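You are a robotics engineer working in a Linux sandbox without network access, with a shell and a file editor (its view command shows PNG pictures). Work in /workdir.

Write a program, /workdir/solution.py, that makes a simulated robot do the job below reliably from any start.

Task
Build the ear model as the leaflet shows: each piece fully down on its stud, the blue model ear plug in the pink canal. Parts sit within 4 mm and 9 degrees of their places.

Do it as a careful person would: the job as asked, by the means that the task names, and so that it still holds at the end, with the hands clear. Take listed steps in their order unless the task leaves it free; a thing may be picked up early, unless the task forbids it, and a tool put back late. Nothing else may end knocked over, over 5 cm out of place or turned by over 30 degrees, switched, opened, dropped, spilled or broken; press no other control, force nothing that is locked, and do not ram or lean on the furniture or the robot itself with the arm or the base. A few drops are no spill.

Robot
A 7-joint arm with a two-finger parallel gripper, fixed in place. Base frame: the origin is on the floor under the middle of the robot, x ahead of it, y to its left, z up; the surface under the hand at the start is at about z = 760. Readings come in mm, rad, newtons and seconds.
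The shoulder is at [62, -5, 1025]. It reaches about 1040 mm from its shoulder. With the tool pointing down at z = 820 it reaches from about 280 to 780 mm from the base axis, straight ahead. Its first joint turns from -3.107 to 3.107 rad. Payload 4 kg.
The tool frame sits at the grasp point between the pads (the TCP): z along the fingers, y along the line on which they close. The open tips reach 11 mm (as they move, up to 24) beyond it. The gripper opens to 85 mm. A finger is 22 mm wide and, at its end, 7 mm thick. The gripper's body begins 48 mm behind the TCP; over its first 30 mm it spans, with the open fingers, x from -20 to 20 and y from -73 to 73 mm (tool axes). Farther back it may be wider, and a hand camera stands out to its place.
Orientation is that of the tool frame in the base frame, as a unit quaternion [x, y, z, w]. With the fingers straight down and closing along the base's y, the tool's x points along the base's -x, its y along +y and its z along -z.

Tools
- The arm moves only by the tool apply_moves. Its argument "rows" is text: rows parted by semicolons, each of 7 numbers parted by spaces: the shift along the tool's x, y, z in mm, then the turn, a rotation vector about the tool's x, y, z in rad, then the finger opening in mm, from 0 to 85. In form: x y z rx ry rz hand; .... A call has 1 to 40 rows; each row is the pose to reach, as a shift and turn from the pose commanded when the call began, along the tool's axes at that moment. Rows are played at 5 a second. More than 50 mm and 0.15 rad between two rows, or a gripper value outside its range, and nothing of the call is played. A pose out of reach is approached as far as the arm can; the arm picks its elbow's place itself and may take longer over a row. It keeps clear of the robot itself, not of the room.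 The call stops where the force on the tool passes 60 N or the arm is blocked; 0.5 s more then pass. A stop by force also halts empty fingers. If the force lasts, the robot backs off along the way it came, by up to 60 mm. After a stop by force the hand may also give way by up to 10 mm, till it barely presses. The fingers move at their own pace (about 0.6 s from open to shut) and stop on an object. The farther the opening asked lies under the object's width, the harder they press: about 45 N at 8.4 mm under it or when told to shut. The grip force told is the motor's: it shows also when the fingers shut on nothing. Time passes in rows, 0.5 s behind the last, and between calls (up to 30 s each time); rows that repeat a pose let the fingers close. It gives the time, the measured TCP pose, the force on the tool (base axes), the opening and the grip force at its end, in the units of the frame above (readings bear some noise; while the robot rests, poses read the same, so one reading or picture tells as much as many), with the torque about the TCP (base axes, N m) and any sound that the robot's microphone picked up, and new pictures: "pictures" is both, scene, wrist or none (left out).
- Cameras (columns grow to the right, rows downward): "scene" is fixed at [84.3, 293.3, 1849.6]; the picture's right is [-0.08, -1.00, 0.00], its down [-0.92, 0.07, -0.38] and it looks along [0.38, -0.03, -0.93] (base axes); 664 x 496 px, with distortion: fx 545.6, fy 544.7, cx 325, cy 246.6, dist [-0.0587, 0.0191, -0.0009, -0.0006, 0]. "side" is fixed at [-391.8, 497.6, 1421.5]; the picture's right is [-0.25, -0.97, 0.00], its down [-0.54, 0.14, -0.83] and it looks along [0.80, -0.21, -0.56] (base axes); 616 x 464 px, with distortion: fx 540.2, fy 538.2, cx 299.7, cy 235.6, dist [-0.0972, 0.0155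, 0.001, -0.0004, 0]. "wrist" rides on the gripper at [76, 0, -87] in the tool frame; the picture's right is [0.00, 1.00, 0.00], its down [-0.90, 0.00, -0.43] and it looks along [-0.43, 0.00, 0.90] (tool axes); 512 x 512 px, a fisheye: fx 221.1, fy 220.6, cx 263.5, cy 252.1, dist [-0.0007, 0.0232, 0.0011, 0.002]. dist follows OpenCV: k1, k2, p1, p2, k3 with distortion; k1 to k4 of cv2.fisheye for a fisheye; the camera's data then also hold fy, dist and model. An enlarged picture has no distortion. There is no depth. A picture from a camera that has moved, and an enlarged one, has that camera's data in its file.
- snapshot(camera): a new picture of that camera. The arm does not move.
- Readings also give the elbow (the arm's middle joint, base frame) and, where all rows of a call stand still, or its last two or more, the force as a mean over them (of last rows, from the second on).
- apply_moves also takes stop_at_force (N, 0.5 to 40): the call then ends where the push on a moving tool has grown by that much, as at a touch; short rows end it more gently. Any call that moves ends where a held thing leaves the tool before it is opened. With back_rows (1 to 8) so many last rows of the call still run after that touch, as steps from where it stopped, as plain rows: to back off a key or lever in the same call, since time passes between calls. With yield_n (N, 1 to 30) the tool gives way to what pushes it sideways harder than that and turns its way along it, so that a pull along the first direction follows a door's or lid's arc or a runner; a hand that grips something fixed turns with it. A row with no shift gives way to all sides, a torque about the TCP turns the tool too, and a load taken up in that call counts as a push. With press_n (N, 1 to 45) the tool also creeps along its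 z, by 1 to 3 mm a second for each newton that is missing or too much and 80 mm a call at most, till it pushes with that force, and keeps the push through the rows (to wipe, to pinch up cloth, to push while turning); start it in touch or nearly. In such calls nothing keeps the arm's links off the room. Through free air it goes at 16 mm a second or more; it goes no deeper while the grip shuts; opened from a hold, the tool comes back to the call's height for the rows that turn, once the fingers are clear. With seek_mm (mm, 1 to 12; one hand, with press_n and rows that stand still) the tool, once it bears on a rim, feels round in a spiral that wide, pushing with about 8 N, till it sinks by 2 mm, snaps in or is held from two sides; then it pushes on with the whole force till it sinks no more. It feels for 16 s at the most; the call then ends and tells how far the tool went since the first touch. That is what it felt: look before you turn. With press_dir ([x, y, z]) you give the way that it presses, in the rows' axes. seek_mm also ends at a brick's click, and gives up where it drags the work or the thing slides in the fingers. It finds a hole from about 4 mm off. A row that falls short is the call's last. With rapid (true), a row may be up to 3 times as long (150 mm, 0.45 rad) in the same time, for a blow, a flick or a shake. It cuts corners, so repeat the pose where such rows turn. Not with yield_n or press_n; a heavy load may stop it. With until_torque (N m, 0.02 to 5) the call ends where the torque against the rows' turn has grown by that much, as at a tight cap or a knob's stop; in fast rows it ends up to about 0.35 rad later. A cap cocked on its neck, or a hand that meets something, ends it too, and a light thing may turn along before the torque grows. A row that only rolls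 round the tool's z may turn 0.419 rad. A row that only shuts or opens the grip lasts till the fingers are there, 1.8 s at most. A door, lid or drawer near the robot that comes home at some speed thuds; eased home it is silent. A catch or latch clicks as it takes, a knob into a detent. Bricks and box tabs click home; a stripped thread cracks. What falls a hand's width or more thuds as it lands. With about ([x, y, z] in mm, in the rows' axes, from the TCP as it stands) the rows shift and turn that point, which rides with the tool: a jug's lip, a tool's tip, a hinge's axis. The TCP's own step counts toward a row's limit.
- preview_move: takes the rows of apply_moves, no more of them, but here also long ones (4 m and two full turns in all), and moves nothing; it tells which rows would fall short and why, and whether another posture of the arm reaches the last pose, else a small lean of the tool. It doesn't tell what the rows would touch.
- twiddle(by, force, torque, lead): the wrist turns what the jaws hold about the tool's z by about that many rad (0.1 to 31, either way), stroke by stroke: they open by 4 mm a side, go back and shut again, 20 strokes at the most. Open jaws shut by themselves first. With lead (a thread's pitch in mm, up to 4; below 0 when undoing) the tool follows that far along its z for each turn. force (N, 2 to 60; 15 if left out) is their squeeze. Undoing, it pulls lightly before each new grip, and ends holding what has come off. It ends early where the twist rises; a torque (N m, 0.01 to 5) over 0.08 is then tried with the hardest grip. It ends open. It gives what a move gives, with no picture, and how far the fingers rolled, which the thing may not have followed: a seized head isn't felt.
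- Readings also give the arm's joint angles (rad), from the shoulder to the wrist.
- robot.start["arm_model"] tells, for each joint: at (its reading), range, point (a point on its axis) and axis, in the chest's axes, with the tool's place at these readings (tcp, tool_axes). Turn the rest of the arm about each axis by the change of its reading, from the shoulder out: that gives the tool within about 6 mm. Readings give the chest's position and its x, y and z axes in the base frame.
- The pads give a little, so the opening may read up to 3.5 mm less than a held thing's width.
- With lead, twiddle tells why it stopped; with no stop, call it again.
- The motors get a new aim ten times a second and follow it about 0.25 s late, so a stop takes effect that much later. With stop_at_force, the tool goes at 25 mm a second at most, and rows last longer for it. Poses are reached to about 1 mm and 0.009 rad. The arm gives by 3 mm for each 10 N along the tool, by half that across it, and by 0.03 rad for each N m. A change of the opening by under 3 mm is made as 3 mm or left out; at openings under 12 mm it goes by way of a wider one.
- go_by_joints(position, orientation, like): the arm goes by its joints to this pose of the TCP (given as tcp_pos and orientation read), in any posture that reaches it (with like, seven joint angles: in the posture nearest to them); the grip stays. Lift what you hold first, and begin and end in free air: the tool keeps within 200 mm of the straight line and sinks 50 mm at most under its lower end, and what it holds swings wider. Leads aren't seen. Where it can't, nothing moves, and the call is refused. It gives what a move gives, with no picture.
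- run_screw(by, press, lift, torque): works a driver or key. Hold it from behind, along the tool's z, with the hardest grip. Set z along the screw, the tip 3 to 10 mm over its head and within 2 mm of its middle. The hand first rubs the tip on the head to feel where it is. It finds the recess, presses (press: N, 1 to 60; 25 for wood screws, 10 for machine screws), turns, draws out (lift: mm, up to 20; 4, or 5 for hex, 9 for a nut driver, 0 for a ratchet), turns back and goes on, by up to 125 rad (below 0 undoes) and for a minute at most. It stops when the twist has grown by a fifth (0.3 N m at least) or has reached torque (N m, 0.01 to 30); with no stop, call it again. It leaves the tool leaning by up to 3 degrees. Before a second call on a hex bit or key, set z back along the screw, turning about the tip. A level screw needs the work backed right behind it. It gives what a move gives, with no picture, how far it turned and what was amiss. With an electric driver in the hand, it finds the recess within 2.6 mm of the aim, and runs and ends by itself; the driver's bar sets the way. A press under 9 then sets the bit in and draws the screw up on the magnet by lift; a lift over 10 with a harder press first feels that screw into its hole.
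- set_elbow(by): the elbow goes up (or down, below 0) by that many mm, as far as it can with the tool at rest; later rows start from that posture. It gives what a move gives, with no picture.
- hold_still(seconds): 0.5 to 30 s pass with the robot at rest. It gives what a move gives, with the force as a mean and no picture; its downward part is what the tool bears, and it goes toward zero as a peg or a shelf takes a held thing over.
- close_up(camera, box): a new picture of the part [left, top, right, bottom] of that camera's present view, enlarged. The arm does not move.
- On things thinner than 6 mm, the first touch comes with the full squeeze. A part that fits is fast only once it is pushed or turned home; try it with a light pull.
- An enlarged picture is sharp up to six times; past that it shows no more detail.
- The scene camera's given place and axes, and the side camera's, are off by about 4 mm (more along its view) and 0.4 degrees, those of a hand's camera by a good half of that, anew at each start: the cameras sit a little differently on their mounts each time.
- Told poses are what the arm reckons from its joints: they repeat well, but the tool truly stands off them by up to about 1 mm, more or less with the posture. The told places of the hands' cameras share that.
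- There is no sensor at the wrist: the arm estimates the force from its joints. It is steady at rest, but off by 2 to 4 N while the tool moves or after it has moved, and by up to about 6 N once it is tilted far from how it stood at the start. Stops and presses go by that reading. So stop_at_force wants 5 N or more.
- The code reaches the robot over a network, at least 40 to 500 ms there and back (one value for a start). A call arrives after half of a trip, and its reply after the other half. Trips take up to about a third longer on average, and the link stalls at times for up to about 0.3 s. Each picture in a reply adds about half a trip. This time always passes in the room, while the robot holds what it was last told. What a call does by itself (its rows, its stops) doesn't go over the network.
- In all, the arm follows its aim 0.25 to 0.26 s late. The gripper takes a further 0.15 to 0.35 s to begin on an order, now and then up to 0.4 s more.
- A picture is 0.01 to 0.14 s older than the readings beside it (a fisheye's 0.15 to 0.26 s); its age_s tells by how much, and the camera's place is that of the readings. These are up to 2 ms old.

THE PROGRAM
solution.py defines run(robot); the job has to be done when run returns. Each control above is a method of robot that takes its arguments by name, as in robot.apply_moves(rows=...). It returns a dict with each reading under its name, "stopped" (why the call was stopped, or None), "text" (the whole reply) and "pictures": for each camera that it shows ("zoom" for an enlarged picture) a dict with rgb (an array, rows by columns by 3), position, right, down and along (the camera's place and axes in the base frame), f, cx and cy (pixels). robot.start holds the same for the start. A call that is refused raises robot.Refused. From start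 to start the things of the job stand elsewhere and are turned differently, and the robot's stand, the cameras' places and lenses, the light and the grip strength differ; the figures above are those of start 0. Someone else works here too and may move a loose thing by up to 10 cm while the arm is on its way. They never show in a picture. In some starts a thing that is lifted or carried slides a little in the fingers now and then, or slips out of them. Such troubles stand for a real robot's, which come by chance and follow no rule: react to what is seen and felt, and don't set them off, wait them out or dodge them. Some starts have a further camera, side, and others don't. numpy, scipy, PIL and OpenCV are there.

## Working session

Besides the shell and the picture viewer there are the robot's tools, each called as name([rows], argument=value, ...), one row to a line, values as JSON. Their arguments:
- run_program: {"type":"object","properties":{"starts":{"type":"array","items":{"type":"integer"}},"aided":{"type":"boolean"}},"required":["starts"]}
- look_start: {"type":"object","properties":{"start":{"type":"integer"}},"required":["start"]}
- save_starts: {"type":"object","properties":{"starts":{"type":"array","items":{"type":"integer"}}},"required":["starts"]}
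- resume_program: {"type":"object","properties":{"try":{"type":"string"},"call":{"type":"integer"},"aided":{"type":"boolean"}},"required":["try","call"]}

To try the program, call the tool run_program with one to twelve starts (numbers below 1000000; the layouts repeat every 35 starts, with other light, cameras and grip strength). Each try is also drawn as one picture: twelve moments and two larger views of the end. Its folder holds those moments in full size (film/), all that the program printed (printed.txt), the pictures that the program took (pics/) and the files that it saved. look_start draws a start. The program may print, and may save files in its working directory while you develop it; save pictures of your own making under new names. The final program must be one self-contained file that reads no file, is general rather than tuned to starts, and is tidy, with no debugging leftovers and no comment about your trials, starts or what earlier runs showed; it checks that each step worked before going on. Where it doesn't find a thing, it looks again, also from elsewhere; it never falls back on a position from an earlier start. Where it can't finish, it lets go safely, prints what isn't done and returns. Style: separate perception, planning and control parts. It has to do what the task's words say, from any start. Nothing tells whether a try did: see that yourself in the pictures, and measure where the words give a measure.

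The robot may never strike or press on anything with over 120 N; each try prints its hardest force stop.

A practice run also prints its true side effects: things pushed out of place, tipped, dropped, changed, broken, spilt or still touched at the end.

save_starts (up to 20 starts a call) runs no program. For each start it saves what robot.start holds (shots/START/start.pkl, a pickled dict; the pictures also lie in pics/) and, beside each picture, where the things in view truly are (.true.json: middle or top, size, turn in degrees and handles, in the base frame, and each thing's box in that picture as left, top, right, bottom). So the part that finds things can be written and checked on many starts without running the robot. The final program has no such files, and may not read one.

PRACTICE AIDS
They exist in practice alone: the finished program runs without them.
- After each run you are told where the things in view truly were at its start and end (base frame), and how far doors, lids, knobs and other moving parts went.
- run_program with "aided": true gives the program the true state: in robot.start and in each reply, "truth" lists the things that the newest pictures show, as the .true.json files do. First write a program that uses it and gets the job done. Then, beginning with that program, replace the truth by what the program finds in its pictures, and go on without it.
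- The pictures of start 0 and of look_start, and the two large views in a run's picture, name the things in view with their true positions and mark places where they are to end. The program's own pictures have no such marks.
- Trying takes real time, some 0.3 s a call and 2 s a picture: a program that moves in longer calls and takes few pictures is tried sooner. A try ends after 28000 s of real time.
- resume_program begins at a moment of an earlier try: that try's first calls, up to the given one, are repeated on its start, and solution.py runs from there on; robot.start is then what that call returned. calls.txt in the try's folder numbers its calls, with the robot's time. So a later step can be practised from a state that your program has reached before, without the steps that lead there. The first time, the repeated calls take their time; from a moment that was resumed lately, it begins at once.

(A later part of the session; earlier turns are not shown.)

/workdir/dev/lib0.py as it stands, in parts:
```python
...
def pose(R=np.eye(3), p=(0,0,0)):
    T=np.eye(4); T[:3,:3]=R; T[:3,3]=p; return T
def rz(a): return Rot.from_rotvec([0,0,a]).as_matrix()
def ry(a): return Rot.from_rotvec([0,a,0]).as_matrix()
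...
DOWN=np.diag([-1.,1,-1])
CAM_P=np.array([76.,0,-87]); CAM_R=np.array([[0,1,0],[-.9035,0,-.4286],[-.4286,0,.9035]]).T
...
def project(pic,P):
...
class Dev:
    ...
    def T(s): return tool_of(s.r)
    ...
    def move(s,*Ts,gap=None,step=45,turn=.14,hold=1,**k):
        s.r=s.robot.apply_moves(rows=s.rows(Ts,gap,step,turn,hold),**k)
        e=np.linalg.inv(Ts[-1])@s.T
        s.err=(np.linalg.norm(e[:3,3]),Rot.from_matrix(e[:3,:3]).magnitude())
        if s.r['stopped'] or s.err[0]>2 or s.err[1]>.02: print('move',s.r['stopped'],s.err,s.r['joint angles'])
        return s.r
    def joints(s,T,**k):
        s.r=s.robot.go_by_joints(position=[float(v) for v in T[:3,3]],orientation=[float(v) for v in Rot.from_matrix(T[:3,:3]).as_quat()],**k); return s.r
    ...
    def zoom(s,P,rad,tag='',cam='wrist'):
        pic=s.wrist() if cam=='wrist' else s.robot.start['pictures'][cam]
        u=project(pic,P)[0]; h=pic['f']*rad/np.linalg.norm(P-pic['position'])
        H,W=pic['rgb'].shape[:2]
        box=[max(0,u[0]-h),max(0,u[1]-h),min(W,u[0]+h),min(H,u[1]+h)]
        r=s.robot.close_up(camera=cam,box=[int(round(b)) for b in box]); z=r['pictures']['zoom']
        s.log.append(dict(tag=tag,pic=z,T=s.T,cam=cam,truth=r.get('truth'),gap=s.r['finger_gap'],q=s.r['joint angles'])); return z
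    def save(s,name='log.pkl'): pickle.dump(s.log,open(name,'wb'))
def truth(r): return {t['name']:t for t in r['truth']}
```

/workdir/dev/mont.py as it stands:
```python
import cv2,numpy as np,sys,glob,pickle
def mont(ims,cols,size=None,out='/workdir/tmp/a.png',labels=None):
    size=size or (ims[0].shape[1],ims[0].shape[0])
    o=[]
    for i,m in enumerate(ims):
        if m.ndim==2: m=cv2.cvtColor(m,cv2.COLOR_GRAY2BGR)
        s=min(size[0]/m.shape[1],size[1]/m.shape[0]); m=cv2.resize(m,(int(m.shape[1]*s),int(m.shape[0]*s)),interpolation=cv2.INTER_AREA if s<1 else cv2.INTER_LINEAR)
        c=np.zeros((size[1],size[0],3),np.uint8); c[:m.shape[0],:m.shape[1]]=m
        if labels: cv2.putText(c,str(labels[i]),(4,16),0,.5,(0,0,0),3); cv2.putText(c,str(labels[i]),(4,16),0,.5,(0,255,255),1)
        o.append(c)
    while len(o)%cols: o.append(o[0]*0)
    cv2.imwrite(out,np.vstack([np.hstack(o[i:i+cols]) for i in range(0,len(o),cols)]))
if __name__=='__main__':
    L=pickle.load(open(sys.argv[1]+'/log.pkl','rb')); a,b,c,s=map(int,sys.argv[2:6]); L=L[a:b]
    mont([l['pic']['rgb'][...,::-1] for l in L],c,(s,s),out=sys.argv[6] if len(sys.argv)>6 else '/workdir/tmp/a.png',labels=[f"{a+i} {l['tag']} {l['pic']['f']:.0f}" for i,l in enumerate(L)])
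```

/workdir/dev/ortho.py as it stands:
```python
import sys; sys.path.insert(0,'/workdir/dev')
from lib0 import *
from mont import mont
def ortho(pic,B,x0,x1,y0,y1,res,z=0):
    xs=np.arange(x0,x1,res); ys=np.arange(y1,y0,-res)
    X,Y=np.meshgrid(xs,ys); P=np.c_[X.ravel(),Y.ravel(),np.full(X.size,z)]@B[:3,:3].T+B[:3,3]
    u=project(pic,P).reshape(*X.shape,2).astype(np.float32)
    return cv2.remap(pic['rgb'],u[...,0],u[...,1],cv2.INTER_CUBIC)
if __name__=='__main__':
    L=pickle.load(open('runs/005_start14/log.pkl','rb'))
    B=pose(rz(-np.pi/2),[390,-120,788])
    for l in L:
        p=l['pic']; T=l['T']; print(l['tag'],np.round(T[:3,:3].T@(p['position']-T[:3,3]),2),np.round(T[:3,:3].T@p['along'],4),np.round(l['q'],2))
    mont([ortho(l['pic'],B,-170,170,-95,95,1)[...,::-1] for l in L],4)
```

View /workdir/tmp/a.png

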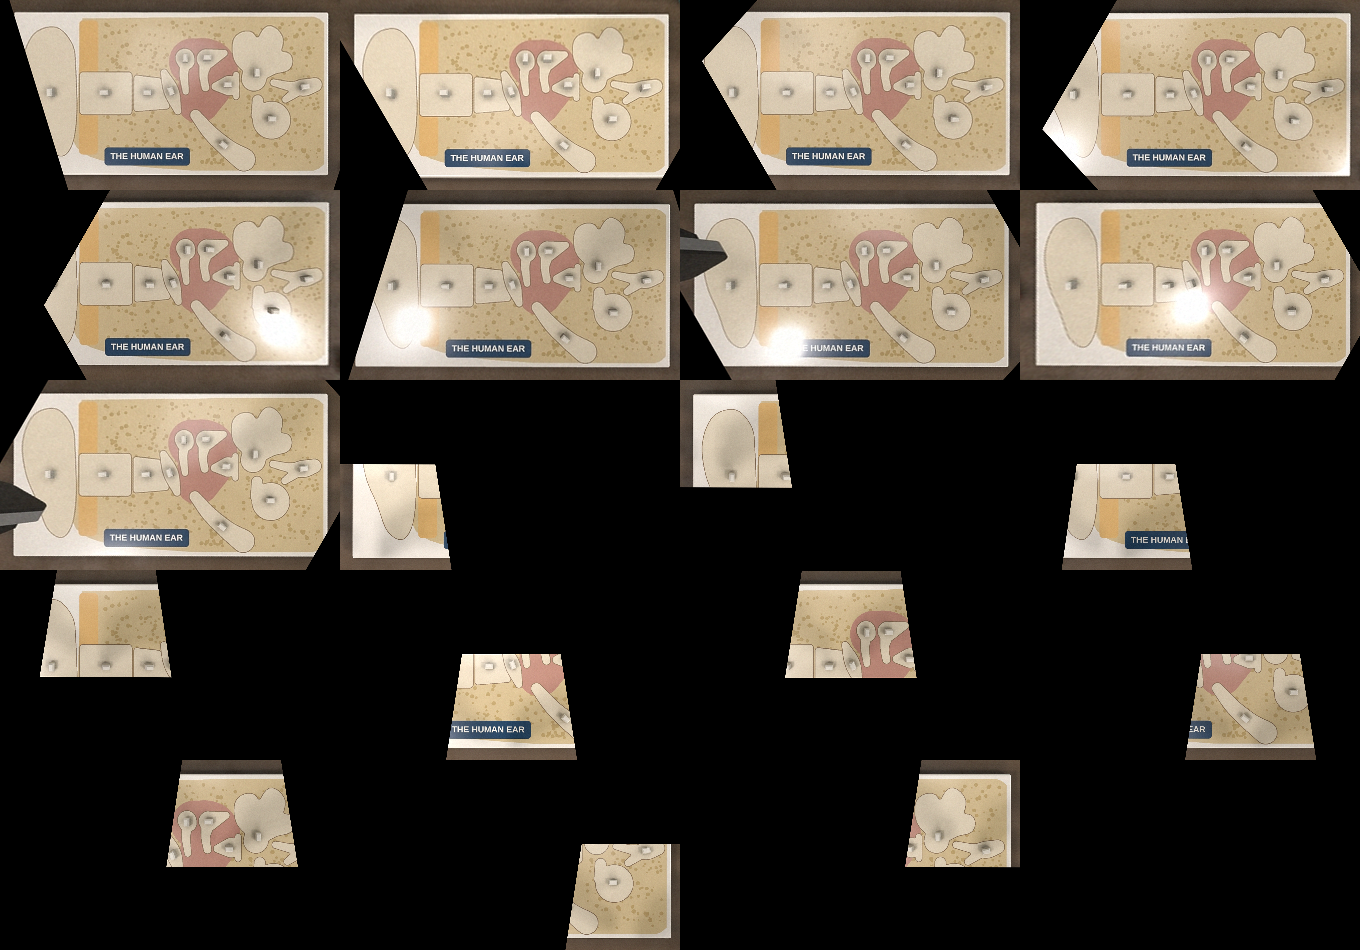

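```bash
cd /workdir; cat > dev/ba.py <<'E'
import sys; sys.path.insert(0,'/workdir/dev')
from ortho import *
from scipy.optimize import least_squares
from scipy.sparse import lil_matrix
L=pickle.load(open('runs/005_start14/log.pkl','rb'))
B=pose(rz(-np.pi/2),[390,-120,788])
def campose(p):
    U,_,V=np.linalg.svd(np.array([p['right'],p['down'],p['along']]).T); return pose(U@V,p['position'])
def se3(x): return pose(Rot.from_rotvec(x[3:]).as_matrix(),x[:3])
def withpose(p,C): q=dict(p); q.update(position=C[:3,3],right=C[:3,0],down=C[:3,1],along=C[:3,2]); return q
res=.25; X0,X1,Y0,Y1=-170,170,-95,95
pics=[l['pic'] for l in L]; C0=[campose(p) for p in pics]; cur=[withpose(p,c) for p,c in zip(pics,C0)]
studs=np.array([(-120,0),(-66,0),(-22,0),(1,1),(14,35),(37,35),(58,7),(88,20),(133,6),(100,-27),(53,-54)])
for it in range(3):
    O=[ortho(p,B,X0,X1,Y0,Y1,res) for p in cur]
    V=[cv2.erode((o.sum(2)>0).astype(np.uint8),np.ones((9,9))) for o in O]
    G=[]
    for o in O:
        g=np.log(o[...,2].astype(np.float32)+o[...,1]+10); G.append(cv2.GaussianBlur(g,(0,0),1.5)-cv2.GaussianBlur(g,(0,0),6))
    obs=[];pts=[];h=32;s=20 if it==0 else 8
    for x in np.arange(-150,151,12):
        for y in np.arange(-72,73,12):
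            if np.abs(studs-[x,y]).max(1).min()<15: continue
            c=int((x-X0)/res); r=int((Y1-y)/res)
            ok=[i for i in range(len(O)) if V[i][r-h-s:r+h+s+1,c-h-s:c+h+s+1].all() and O[i][r-h:r+h,c-h:c+h].min(2).max()<253]
            if len(ok)<4: continue
            ref=ok[-1]; t=G[ref][r-h:r+h+1,c-h:c+h+1]
            gy,gx=np.gradient(t); ev=np.linalg.eigvalsh([[(gx*gx).sum(),(gx*gy).sum()],[(gx*gy).sum(),(gy*gy).sum()]])
            if ev[0]<.25*ev[1]: continue
            o=[]
            for i in ok:
                m=cv2.matchTemplate(G[i][r-h-s:r+h+s+1,c-h-s:c+h+s+1],t,cv2.TM_CCOEFF_NORMED)
                _,v,_,(a,b)=cv2.minMaxLoc(m)
                if v<.75 or not(0<a<2*s and 0<b<2*s): continue
                da=.5*(m[b,a-1]-m[b,a+1])/(m[b,a-1]-2*m[b,a]+m[b,a+1]); db=.5*(m[b-1,a]-m[b+1,a])/(m[b-1,a]-2*m[b,a]+m[b+1,a])
                P=(B@[x+(a+da-s)*res,y-(b+db-s)*res,0,1])[:3]
                o.append((i,len(pts),*project(cur[i],P)[0]))
            if len(o)>=3: obs+=o; pts.append((x,y))
    obs=np.array(obs); pts=np.array(pts,float); n=len(pics); I=obs[:,0].astype(int); J=obs[:,1].astype(int)
    def cams(x): return [pose(p=x[7+6*i:10+6*i])@C0[i]@se3(x[:6])@se3(np.r_[0,0,0,x[10+6*i:13+6*i]]) for i in range(n)]
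    def f(x):
        P=np.c_[x[7+6*n:].reshape(-1,2),np.full(len(pts),x[6])]@B[:3,:3].T+B[:3,3]; r=np.zeros((len(obs),2))
        for i,C in enumerate(cams(x)):
            k=I==i; r[k]=project(withpose(pics[i],C),P[J[k]])-obs[k,2:]
        return np.r_[r.ravel()/.2,(x[7:7+6*n].reshape(n,6)/[.3,.3,.3,.001,.001,.001]).ravel()]
    sol=least_squares(f,np.r_[np.zeros(7+6*n),pts.ravel()],loss='soft_l1',x_scale='jac',max_nfev=15); x=sol.x
    print(len(obs),'rms px',np.median(np.abs(sol.fun[:2*len(obs)]))*.2,'he',np.round(x[:3],2),np.round(np.degrees(x[3:6]),3),'z',x[6])
    cur=[withpose(p,c) for p,c in zip(pics,cams(x))]; Bz=x[6]
    for p in cur: p['position']=p['position']-[0,0,Bz]
print(np.round(x[7:7+6*n].reshape(n,6)*[1,1,1,57.3,57.3,57.3],2))
pickle.dump((cur,B),open('tmp/ba.pkl','wb'))
E
time python3 dev/ba.py
```

```text
982 rms px 0.09894581432527616 he [ 0.   -0.02 -0.35] [ 0.007  0.002 -0.017] z -0.6398082966891587
971 rms px 0.1746186934579157 he [-0.02 -0.01 -0.2 ] [ 0.006 -0.008 -0.016] z -0.5595380032221173
968 rms px 0.17030680443012614 he [-0.03 -0.01 -0.19] [ 0.005 -0.01  -0.021] z -0.46275885356979274
[[-1.68 -0.64  1.15  0.32 -0.13 -0.13]
 [-0.86 -0.43  0.26  0.13 -0.1  -0.11]
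 [-2.08  0.31  0.83  0.12 -0.14 -0.06]
 [-0.14  0.07  0.72  0.   -0.34 -0.12]
 [-1.23 -0.2   0.46 -0.16 -0.1  -0.12]
 [-0.13 -0.04  0.68 -0.04  0.01  0.  ]
 [ 0.04 -0.55  0.33  0.08  0.36 -0.01]
 [-0.25 -0.01  0.69 -0.02  0.21  0.1 ]
 [-0.13 -0.2   1.02  0.59  0.01  0.01]
 [ 0.16 -0.72  0.08  0.03  0.04 -0.  ]
 [-0.01 -1.14  0.12 -0.    0.09  0.05]
 [ 0.23 -0.09  0.21  0.06  0.03  0.06]
 [ 0.03 -0.75  0.04  0.01  0.07 -0.  ]
 [ 0.09 -0.08  0.36  0.03  0.03  0.03]
 [ 0.02  0.01  0.33  0.01 -0.   -0.  ]
 [ 0.06  0.1   0.72  0.02 -0.03 -0.01]
 [-0.01  0.16  0.61 -0.   -0.03 -0.02]
 [ 0.1   0.06  0.06  0.03 -0.02 -0.05]
 [-0.01  0.17  0.3  -0.   -0.05 -0.05]]
real	0m22.028s
user	0m30.670s
sys	0m0.762s
```

```bash
cd /workdir; python3 - <<'E'
s=open('dev/ba.py').read()
s=s.replace("sol=least_squares(f,np.r_[np.zeros(7+6*n),pts.ravel()],loss='soft_l1',x_scale='jac',max_nfev=15); x=sol.x","""x=np.r_[np.zeros(7+6*n),pts.ravel()]
    for k in range(6):
        r=f(x); Jm=np.array([(f(x+1e-5*e)-r)/1e-5 for e in np.eye(len(x))]).T
        w=np.ones(len(r)); w[:2*len(obs)]=1/(1+(r[:2*len(obs)]/(30 if k==0 else 2))**2)
        x=x-np.linalg.solve(Jm.T@(Jm*w[:,None])+1e-6*np.eye(len(x)),Jm.T@(w*r))
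    class sol: fun=f(x)""")
open('dev/ba.py','w').write(s)
E
time python3 dev/ba.py
```

```text
982 rms px 0.03208316323845395 he [-0.56 -2.96  1.15] [-0.081 -0.015 -0.072] z -4.9306836716397795
987 rms px 0.026310771072502348 he [-0.56 -2.94  1.13] [-0.088 -0.016 -0.07 ] z -4.876044424397868
986 rms px 0.02658583675248849 he [-0.56 -2.95  1.13] [-0.087 -0.017 -0.069] z -4.884514451560767
[[ 0.05 -0.05  0.27 -0.    0.01  0.  ]
 [-0.09  0.05  0.18 -0.02  0.05  0.06]
 [ 0.01  0.01  0.02  0.04  0.02 -0.01]
 [-0.03 -0.02 -0.    0.02 -0.01 -0.01]
 [-0.04 -0.06 -0.02 -0.01  0.01 -0.  ]
 [-0.15 -0.12 -0.15 -0.02 -0.03 -0.02]
 [-0.44  0.02 -0.01 -0.02  0.02 -0.01]
 [-0.06 -0.09  0.12 -0.06  0.03 -0.02]
 [ 0.2  -0.1   0.34 -0.01 -0.    0.  ]
 [ 0.06 -0.19 -0.08  0.01  0.02  0.  ]
 [ 0.08 -0.07 -0.16  0.01  0.    0.  ]
 [ 0.12  0.09 -0.09  0.02 -0.02  0.01]
 [ 0.18 -0.07 -0.18  0.02  0.01 -0.01]
 [-0.08  0.04 -0.06 -0.   -0.02  0.03]
 [ 0.18  0.17  0.02  0.01 -0.02 -0.01]
 [-0.18  0.03 -0.05 -0.01 -0.02  0.02]
 [ 0.03  0.19 -0.01  0.   -0.02 -0.01]
 [ 0.07  0.11 -0.07  0.02 -0.01 -0.02]
 [ 0.07  0.06 -0.06  0.   -0.01  0.  ]]
real	0m13.416s
user	0m17.418s
sys	0m0.708s
```

```bash
cd /workdir; cat > dev/mosaic.py <<'E'
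import sys; sys.path.insert(0,'/workdir/dev')
from ortho import *
cur,B=pickle.load(open('tmp/ba.pkl','rb'))
res=.1
for z,name in ((0,'mosaic'),(4.95,'mosaic5')):
    acc=0;W=0
    for p in cur[9:]:
        o=ortho(p,B,-170,170,-95,95,res,z).astype(np.float32)
        v=(o.sum(2)>0).astype(np.uint8); w=np.maximum(cv2.distanceTransform(v,cv2.DIST_L2,3)-6,0)**2
        acc=acc+o*w[...,None]; W=W+w
    M=(acc/(W[...,None]+1e-6)).astype(np.uint8); cv2.imwrite(f'tmp/{name}.png',M[...,::-1])
M=cv2.imread('tmp/mosaic.png'); g=M.astype(float).mean(2)
def edge(prof,sgn):
    d=np.gradient(cv2.GaussianBlur(prof[None],(0,0),1.5)[0])*sgn; i=d.argmax(); return i+.5*(d[i-1]-d[i+1])/(d[i-1]-2*d[i]+d[i+1])
for x in (-150,-75,0,75,150):
    c=int((x+170)/res); print('x',x,95-res*edge(g[50:200,c-20:c+20].mean(1),1)-5, 95-res*(1700+edge(g[1700:1850,c-20:c+20].mean(1),-1)))
for y in (-70,0,70):
    r=int((95-y)/res); print('y',y,-170+res*(50+edge(g[r-20:r+20,50:180].mean(0),1)), -170+res*(3220+edge(g[r-20:r+20,3220:3350].mean(0),-1)))
cv2.imwrite('tmp/a.png',cv2.resize(M,None,fx=.5,fy=.5,interpolation=cv2.INTER_AREA))
E
python3 dev/mosaic.py
```

```text
x -150 83.67105764280839 -81.50595828465953
x -75 83.67770389875311 -81.4762181768642
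x 0 83.65334432720456 -81.49925119015825
x 75 83.62832269019535 -81.56312825961092
x 150 83.61954492305117 -81.5736413622626
y -70 -158.8737421600053 160.31634195773637
y 0 -158.84729135713044 160.33102231830009
y 70 -158.79635958236113 160.34616371234233
```

View /workdir/tmp/a.png

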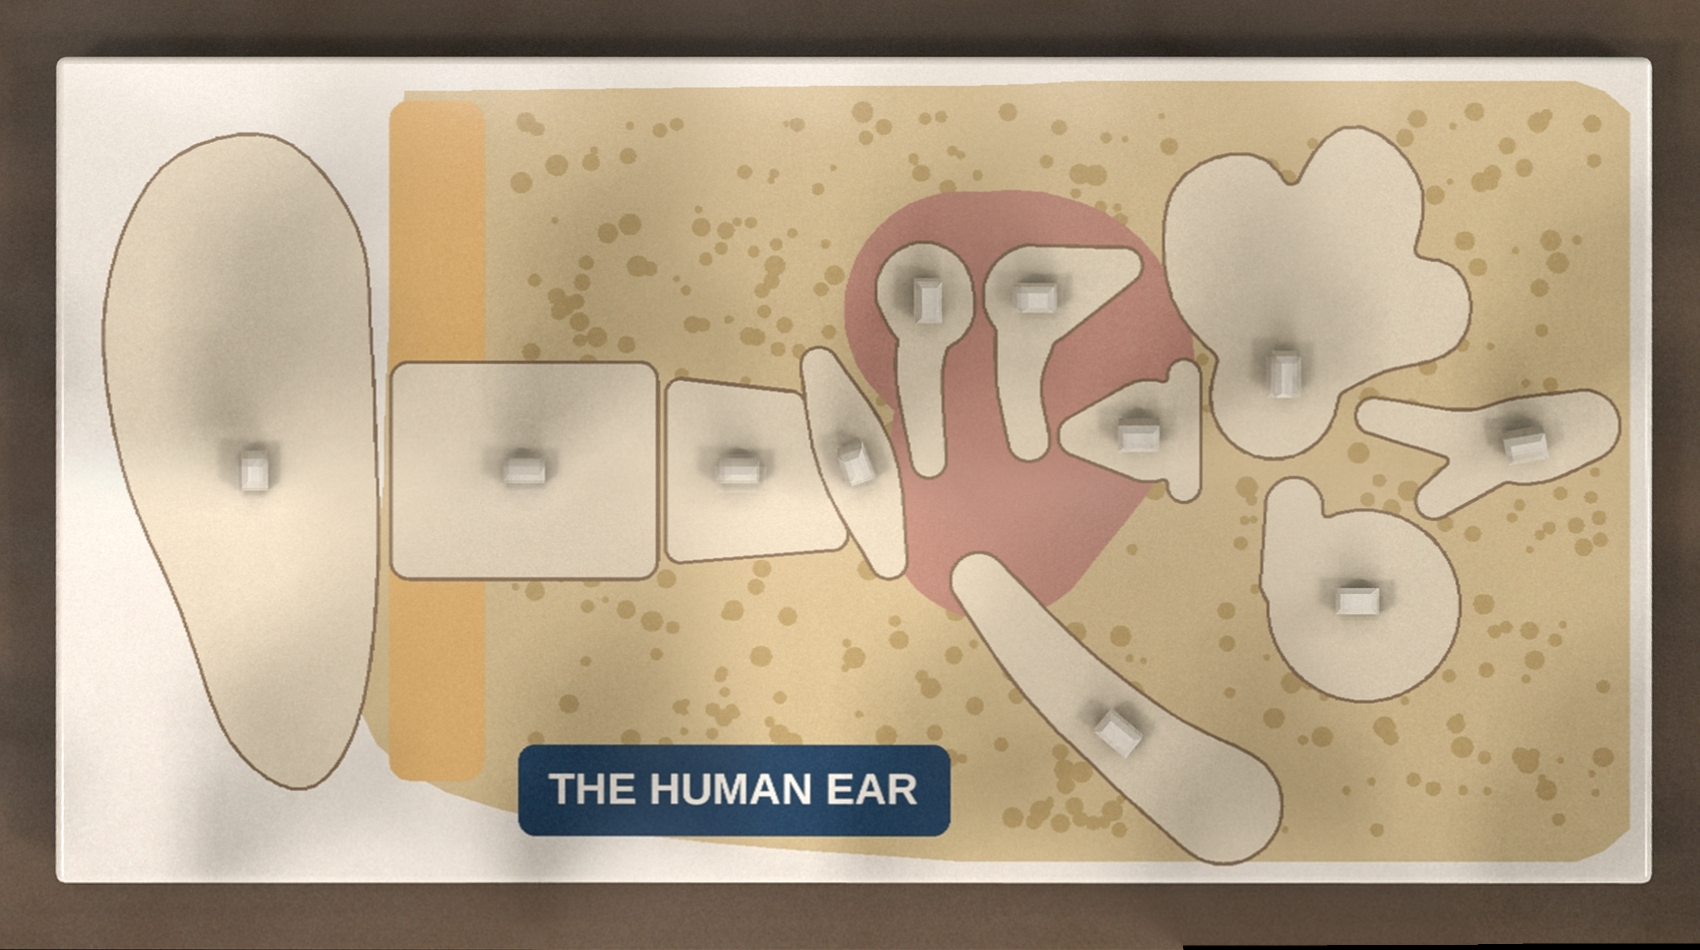

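```bash
cd /workdir; cat > solution.py <<'E'
import sys; sys.path.insert(0,'/workdir/dev')
from lib0 import *
def run(robot):
    d=Dev(robot); t=truth(robot.start)
    def aim(P,az,tilt,dist,off=0):
        R=rz(az)@ry(tilt)@DOWN
        v=R@ry(-off)@np.array([0,0,1.])
        return pose(R,np.array(P)-dist*v-R@CAM_P)
    def goto(T):
        A=d.T
        rot=Rot.from_matrix(A[:3,:3].T@T[:3,:3]).magnitude()
        if rot<.7 and abs(d.r['joint angles'][6])<2.9:
            d.move(T,hold=2)
            if d.err[0]<5 and d.err[1]<.05: return True
        A2=d.T; A2[2,3]=max(A2[2,3],930); T2=T.copy(); T2[2,3]=max(T[2,3],930)
        d.move(A2)
        try: d.joints(T2)
        except robot.Refused as e: print('refused',e); return False
        d.move(T,hold=2)
        return d.err[0]<5
    names=[n for n in t if n not in('ear model base','walnut work board')]
    names.sort(key=lambda n:t[n]['centre'][1])
    views=[(0,88),(0,30),(-25,16),(-45,50),(-75,30),(-105,55),(-125,35),(-165,55),(160,70),(130,40),(100,60),(80,28),(50,18),(30,58)]
    for az,el in views:
        a=np.radians(90-el); off=min(a,np.radians(38)); dist=170 if el>45 else 115+52/np.sin(np.radians(el))
        for n in names:
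            P=np.array(t[n]['centre']); T=aim(P,np.radians(az),off-a,dist+(40 if n=='outer ear' else 0),off)
            if T[0,3]>650: continue
            if goto(T): d.zoom(P,np.linalg.norm(t[n]['size'])*.6+4,n)
        names=names[::-1]
        d.save()
E
```

```text
(no output)
```

run_program(starts=[14], aided=true)

```text
start 14: the program ran to its end; ended at 477 s after 382 calls; force stops 0; side effects: none; picture: runs/006_start14/film.png
truly, at the start (base frame, mm): ear model base middle [390.0, -120.0, 778.0], turned -90.0 degrees; outer ear middle [556.0, 103.0, 779.0], turned 89.0 degrees; wide canal piece middle [381.0, 106.0, 777.0], turned -72.0 degrees; narrow canal piece middle [304.0, -328.0, 777.0], turned 5.0 degrees; eardrum middle [523.0, -182.0, 776.0], turned -144.0 degrees; hammer bone middle [407.0, 211.0, 777.0], turned 133.0 degrees; anvil bone middle [534.0, -492.0, 769.0], turned -2.0 degrees; stirrup bone middle [572.0, -124.0, 776.0], turned 0.0 degrees; balance organ middle [526.0, -313.0, 778.0], turned -72.0 degrees; cochlea middle [344.0, -408.0, 780.0], turned 177.0 degrees; nerve middle [397.0, 263.0, 769.0], turned 176.0 degrees; throat tube middle [364.0, -543.0, 769.0], turned 155.0 degrees; model ear plug middle [538.0, 277.0, 769.0], turned -114.0 degrees; walnut work board middle [430.0, -120.0, 764.0], turned -90.0 degrees
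truly, at the end (base frame, mm): ear model base middle [390.0, -120.0, 778.0], turned -90.0 degrees; outer ear middle [556.0, 103.0, 779.0], turned 89.0 degrees; wide canal piece middle [381.0, 106.0, 777.0], turned -72.0 degrees; narrow canal piece middle [304.0, -328.0, 777.0], turned 5.0 degrees; eardrum middle [523.0, -182.0, 776.0], turned -144.0 degrees; hammer bone middle [407.0, 211.0, 777.0], turned 133.0 degrees; anvil bone middle [534.0, -492.0, 769.0], turned -2.0 degrees; stirrup bone middle [572.0, -124.0, 776.0], turned 0.0 degrees; balance organ middle [526.0, -313.0, 778.0], turned -72.0 degrees; cochlea middle [344.0, -408.0, 780.0], turned 177.0 degrees; nerve middle [397.0, 263.0, 769.0], turned 176.0 degrees; throat tube middle [364.0, -543.0, 769.0], turned 155.0 degrees; model ear plug middle [538.0, 277.0, 769.0], turned -114.0 degrees; table tripod middle [601.0, -678.0, 942.0], turned -90.0 degrees; camera cable middle [714.0, -632.0, 892.0]; mobile phone middle [553.0, -755.0, 1084.0], turned -112.0 degrees
truly, parts that move: right mouse button slides from 0 (shut) to 1 (open) mm: -0 at the start, -0 to -0 on the way, -0 at the end; left mouse button slides from 0 (shut) to 1 (open) mm: -0 at the start, -0 to -0 on the way, -0 at the end; ear plug case lid turns from 0 (shut) to 170 (open) degrees: 26 at the start, 26 to 26 on the way, 26 at the end
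.536, -1.285, -0.62, -1.686]
move None (np.float64(83.21602163611024), 0.00665180789176543) [-0.942, 0.374, -1.351, 2.527, -1.52, -0.771, -2.149]
move None (np.float64(87.5480546042046), 0.003386913200105503) [-0.895, 1.403, -0.846, 0.117, -2.321, -1.871, 3.075]
move None (np.float64(98.40452225380693), 0.0018150579936637805) [-0.902, 1.408, -1.03, 0.126, -2.143, -1.876, 3.061]
refused it found no way there; nothing moved
move None (np.float64(84.80241741837304), 0.001990103885090704) [-0.871, 1.424, -1.744, 0.066, -1.424, -1.936, 3.072]
refused it found no way there; nothing moved
move None (np.float64(78.20185419796654), 0.0026713856558974037) [-0.864, 1.417, -1.866, 0.054, -1.3, -1.948, 3.081]
move None (np.float64(128.95660029567324), 0.004185087415787162) [-1.126, 1.457, -1.119, 0.031, -2.302, -1.997, 2.417]
move None (np.float64(65.52274414277855), 0.010389323823399006) [-1.117, 1.417, -1.325, 0.019, -2.101, -2.033, 2.405]
refused it found no way there; nothing moved
move None (np.float64(121.90405807678525), 0.01380165130090812) [-1.119, 1.415, -1.325, 0.019, -2.1, -2.033, 2.407]
move None (np.float64(34.94023468724834), 0.016728726575441506) [-1.126, 1.372, -1.428, 0.042, -2.012, -2.053, 2.375]
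refused it found no way there; nothing moved
move None (np.float64(182.76409679102863), 0.49593641051557097) [-1.169, 1.384, -1.44, 0.058, -2.021, -2.037, 2.351]
move None (np.float64(23.31758992691995), 0.019500644809914893) [-1.178, 1.354, -1.449, 0.072, -2.025, -2.044, 2.332]
refused it found no way there; nothing moved
move None (np.float64(114.28066890893786), 0.47950931466352) [-1.157, 1.363, -1.445, 0.019, -2.019, -2.053, 2.353]
move None (np.float64(10.907795377618708), 0.01573153585343719) [-1.162, 1.339, -1.34, 0.023, -2.131, -2.059, 2.342]
refused it found no way there; nothing moved
move None (np.float64(49.62597093177445), 0.01050092985983977) [-1.646, 1.105, -1.487, 2.529, -1.861, -0.559, 0.112]
move None (np.float64(82.69256727684481), 0.002244324072412759) [-1.92, 1.031, -1.934, 2.527, -2.367, -0.757, 0.344]
move None (np.float64(136.4872891694001), 0.002244324072412759) [-1.92, 1.03, -1.934, 2.527, -2.367, -0.756, 0.344]
refused it found no way there; nothing moved
move None (np.float64(178.4245709423837), 0.004070560455256767) [-1.948, 0.935, -1.918, 2.527, -2.47, -0.684, 0.443]
refused it found no way there; nothing moved
move None (np.float64(234.20774468616244), 0.004070560455256767) [-1.916, 0.874, -1.883, 2.529, -2.505, -0.618, 0.463]
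```

```bash
cd /workdir; cat > tmp/v.py <<'E'
import sys; sys.path.insert(0,'/workdir/dev')
from ortho import *
L=pickle.load(open('runs/006_start14/log.pkl','rb'))
names=sorted({l['tag'] for l in L}); ims=[];lab=[]
for n in names:
    S=[l for l in L if l['tag']==n]; print(n,len(S))
    for i in range(14):
        ims.append(S[i]['pic']['rgb'][...,::-1] if i<len(S) else np.zeros((10,10,3),np.uint8))
mont(ims,14,(140,140))
E
python3 tmp/v.py
```

```text
anvil bone 10
balance organ 13
cochlea 14
eardrum 13
hammer bone 13
model ear plug 14
narrow canal piece 13
nerve 13
outer ear 14
stirrup bone 13
throat tube 11
wide canal piece 12
```

View /workdir/tmp/a.png

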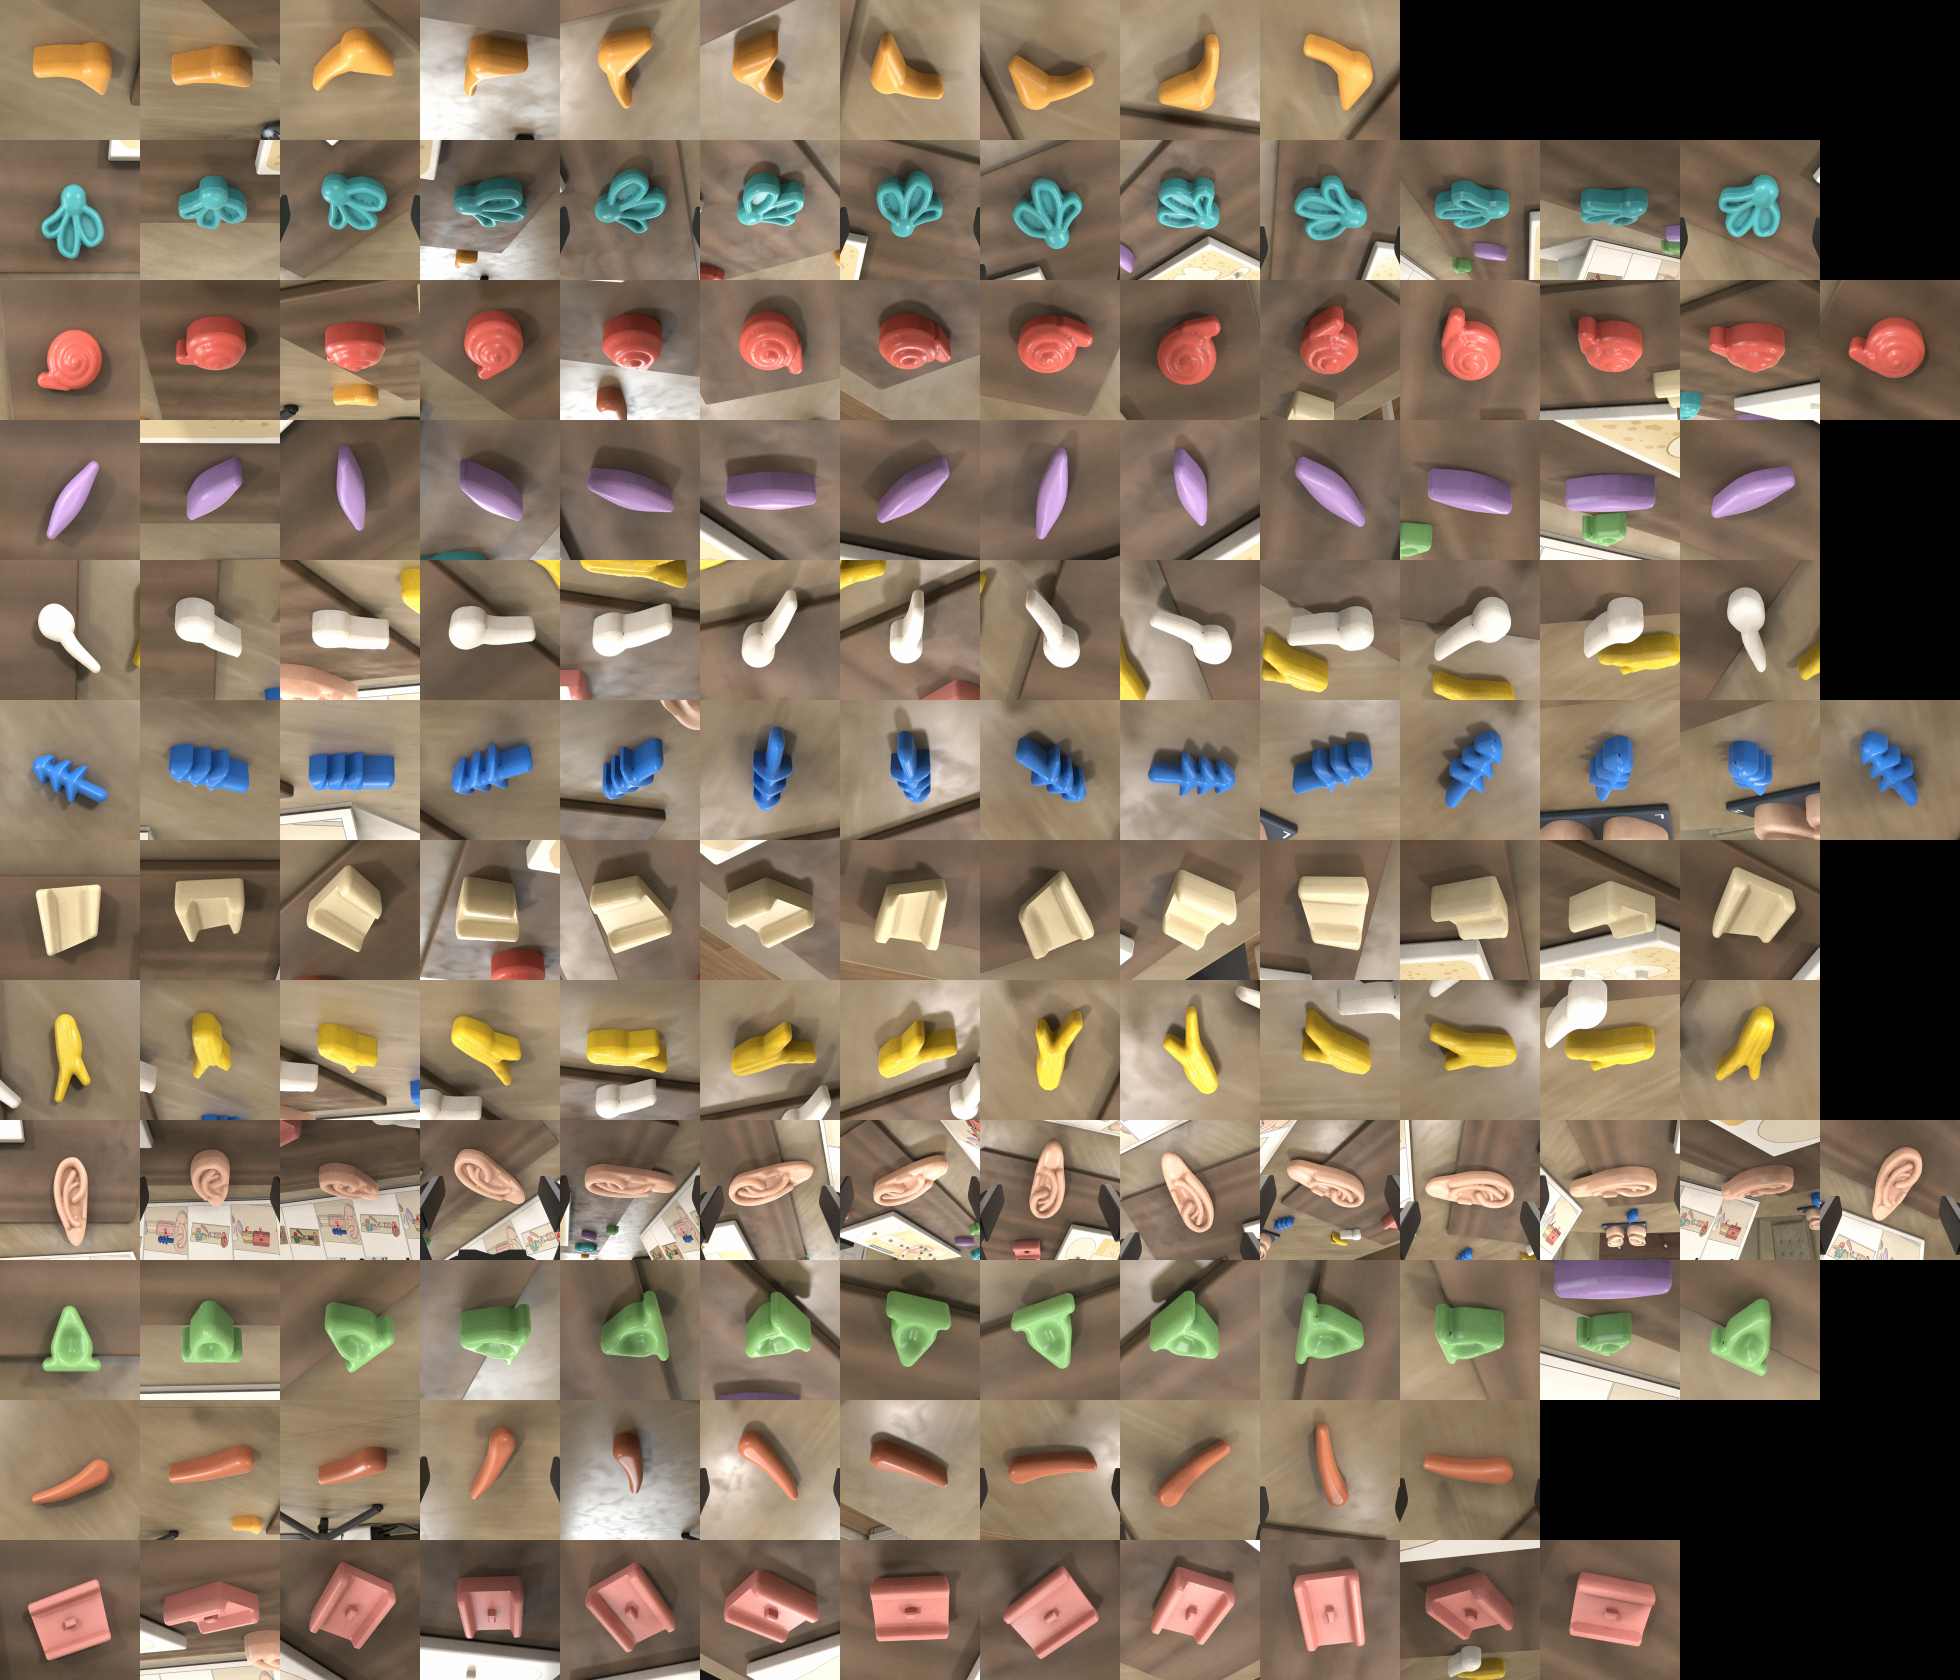

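```bash
cd /workdir; cat > dev/outl.py <<'E'
import sys; sys.path.insert(0,'/workdir/dev')
from ortho import *
from scipy import ndimage as ndi
M=cv2.imread('tmp/mosaic.png')[...,::-1].astype(np.float32); res=.1
OX,OY=0.75,1.06
def topx(P): return np.c_[(P[:,0]+OX+170)/res,(95-P[:,1]-OY)/res]
def tomm(u): return np.c_[u[:,0]*res-170-OX,95-u[:,1]*res-OY]
g=cv2.GaussianBlur(np.log(M[...,0]+5),(0,0),1.5)
ridge=cv2.morphologyEx(g,cv2.MORPH_BLACKHAT,cv2.getStructuringElement(cv2.MORPH_ELLIPSE,(15,15)))
seeds={'outer ear':(240,250),'wide canal piece':(450,420),'narrow canal piece':(700,420),'eardrum':(825,385),'hammer bone':(922,400),'anvil bone':(1022,400),'stirrup bone':(1090,436),'balance organ':(1300,260),'cochlea':(1360,660),'nerve':(1590,420),'throat tube':(1220,800)}
line=ridge>.1
st=np.array([(255,470),(524,470),(740,470),(857,462),(928,300),(1036,298),(1138,437),(1285,375),(1525,445),(1358,600),(1118,733)])*2
line=line.astype(np.uint8)
n,lab,stats,_=cv2.connectedComponentsWithStats(line)
for i in range(1,n):
    if max(stats[i,2:4])<150: line[lab==i]=0
lab,_=ndi.label(cv2.dilate(line,np.ones((3,3)))==0)
out={}; vis=M.astype(np.uint8).copy()
for nme,s in seeds.items():
    m=ndi.binary_fill_holes(lab==lab[s[1]*2,s[0]*2]).astype(np.uint8)
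    m=cv2.morphologyEx(m,cv2.MORPH_CLOSE,cv2.getStructuringElement(cv2.MORPH_ELLIPSE,(9,9)))
    c=max(cv2.findContours(m,cv2.RETR_EXTERNAL,cv2.CHAIN_APPROX_NONE)[0],key=len)[:,0].astype(float)
    c=ndi.gaussian_filter1d(c,4,axis=0,mode='wrap'); t=np.roll(c,-3,0)-np.roll(c,3,0); nn=np.c_[-t[:,1],t[:,0]]/np.linalg.norm(t,axis=1)[:,None]
    ss=np.arange(-2,10,.25); prof=ndi.map_coordinates(ridge,[c[:,1,None]+nn[:,1,None]*ss,c[:,0,None]+nn[:,0,None]*ss],order=1)
    w=np.maximum(prof-.7*prof.max(1,keepdims=True),0); c=c+nn*((w*ss).sum(1)/w.sum(1))[:,None]
    c=ndi.gaussian_filter1d(c,3,axis=0,mode='wrap')
    P=tomm(c); out[nme]=P; print(nme,np.round(P.min(0),1),np.round(P.max(0),1),np.round(np.ptp(P,axis=0),1))
    cv2.polylines(vis,[c.round().astype(np.int32)],True,(0,0,255),2)
pickle.dump(out,open('tmp/outlines.pkl','wb'))
cur,B=pickle.load(open('tmp/ba.pkl','rb'))
B2=B@pose(p=[OX,OY,0]); ims=[]
for s in tomm(st):
    best=max(cur[9:],key=lambda p:-np.abs(project(p,(B2@[*s,0,1])[:3])[0]-256).max())
    ims.append(ortho(best,B2,s[0]-8,s[0]+8,s[1]-8,s[1]+8,.05,4.95)[...,::-1].copy()); 
    ims[-1]=cv2.normalize(ims[-1],None,0,255,cv2.NORM_MINMAX); cv2.drawMarker(ims[-1],(160,160),(0,0,255),cv2.MARKER_CROSS,10)
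mont(ims,6,labels=[np.round(s,1) for s in tomm(st)])
E
python3 dev/outl.py
```

```text
outer ear [-150.1  -63.8] [-95.1  67.1] [ 55.  130.9]
wide canal piece [-92.7 -21.9] [-39.2  21.6] [53.5 43.5]
narrow canal piece [-37.7 -18.6] [-1.1 18.3] [36.6 36.9]
eardrum [-10.6 -21.8] [10.7 24.5] [21.3 46.3]
hammer bone [ 4.4 -1.7] [24.2 45.5] [19.8 47.2]
anvil bone [25.9  1.7] [57.8 45. ] [31.9 43.4]
stirrup bone [40.9 -6.5] [69.4 22.2] [28.6 28.7]
balance organ [61.9  2.2] [123.4  68.6] [61.6 66.4]
cochlea [ 81.2 -46.4] [121.3  -1.5] [40.  44.9]
nerve [100.3  -9.8] [153.2  16. ] [52.9 25.8]
throat tube [ 19.3 -78.8] [ 85.6 -16.5] [66.3 62.3]
```

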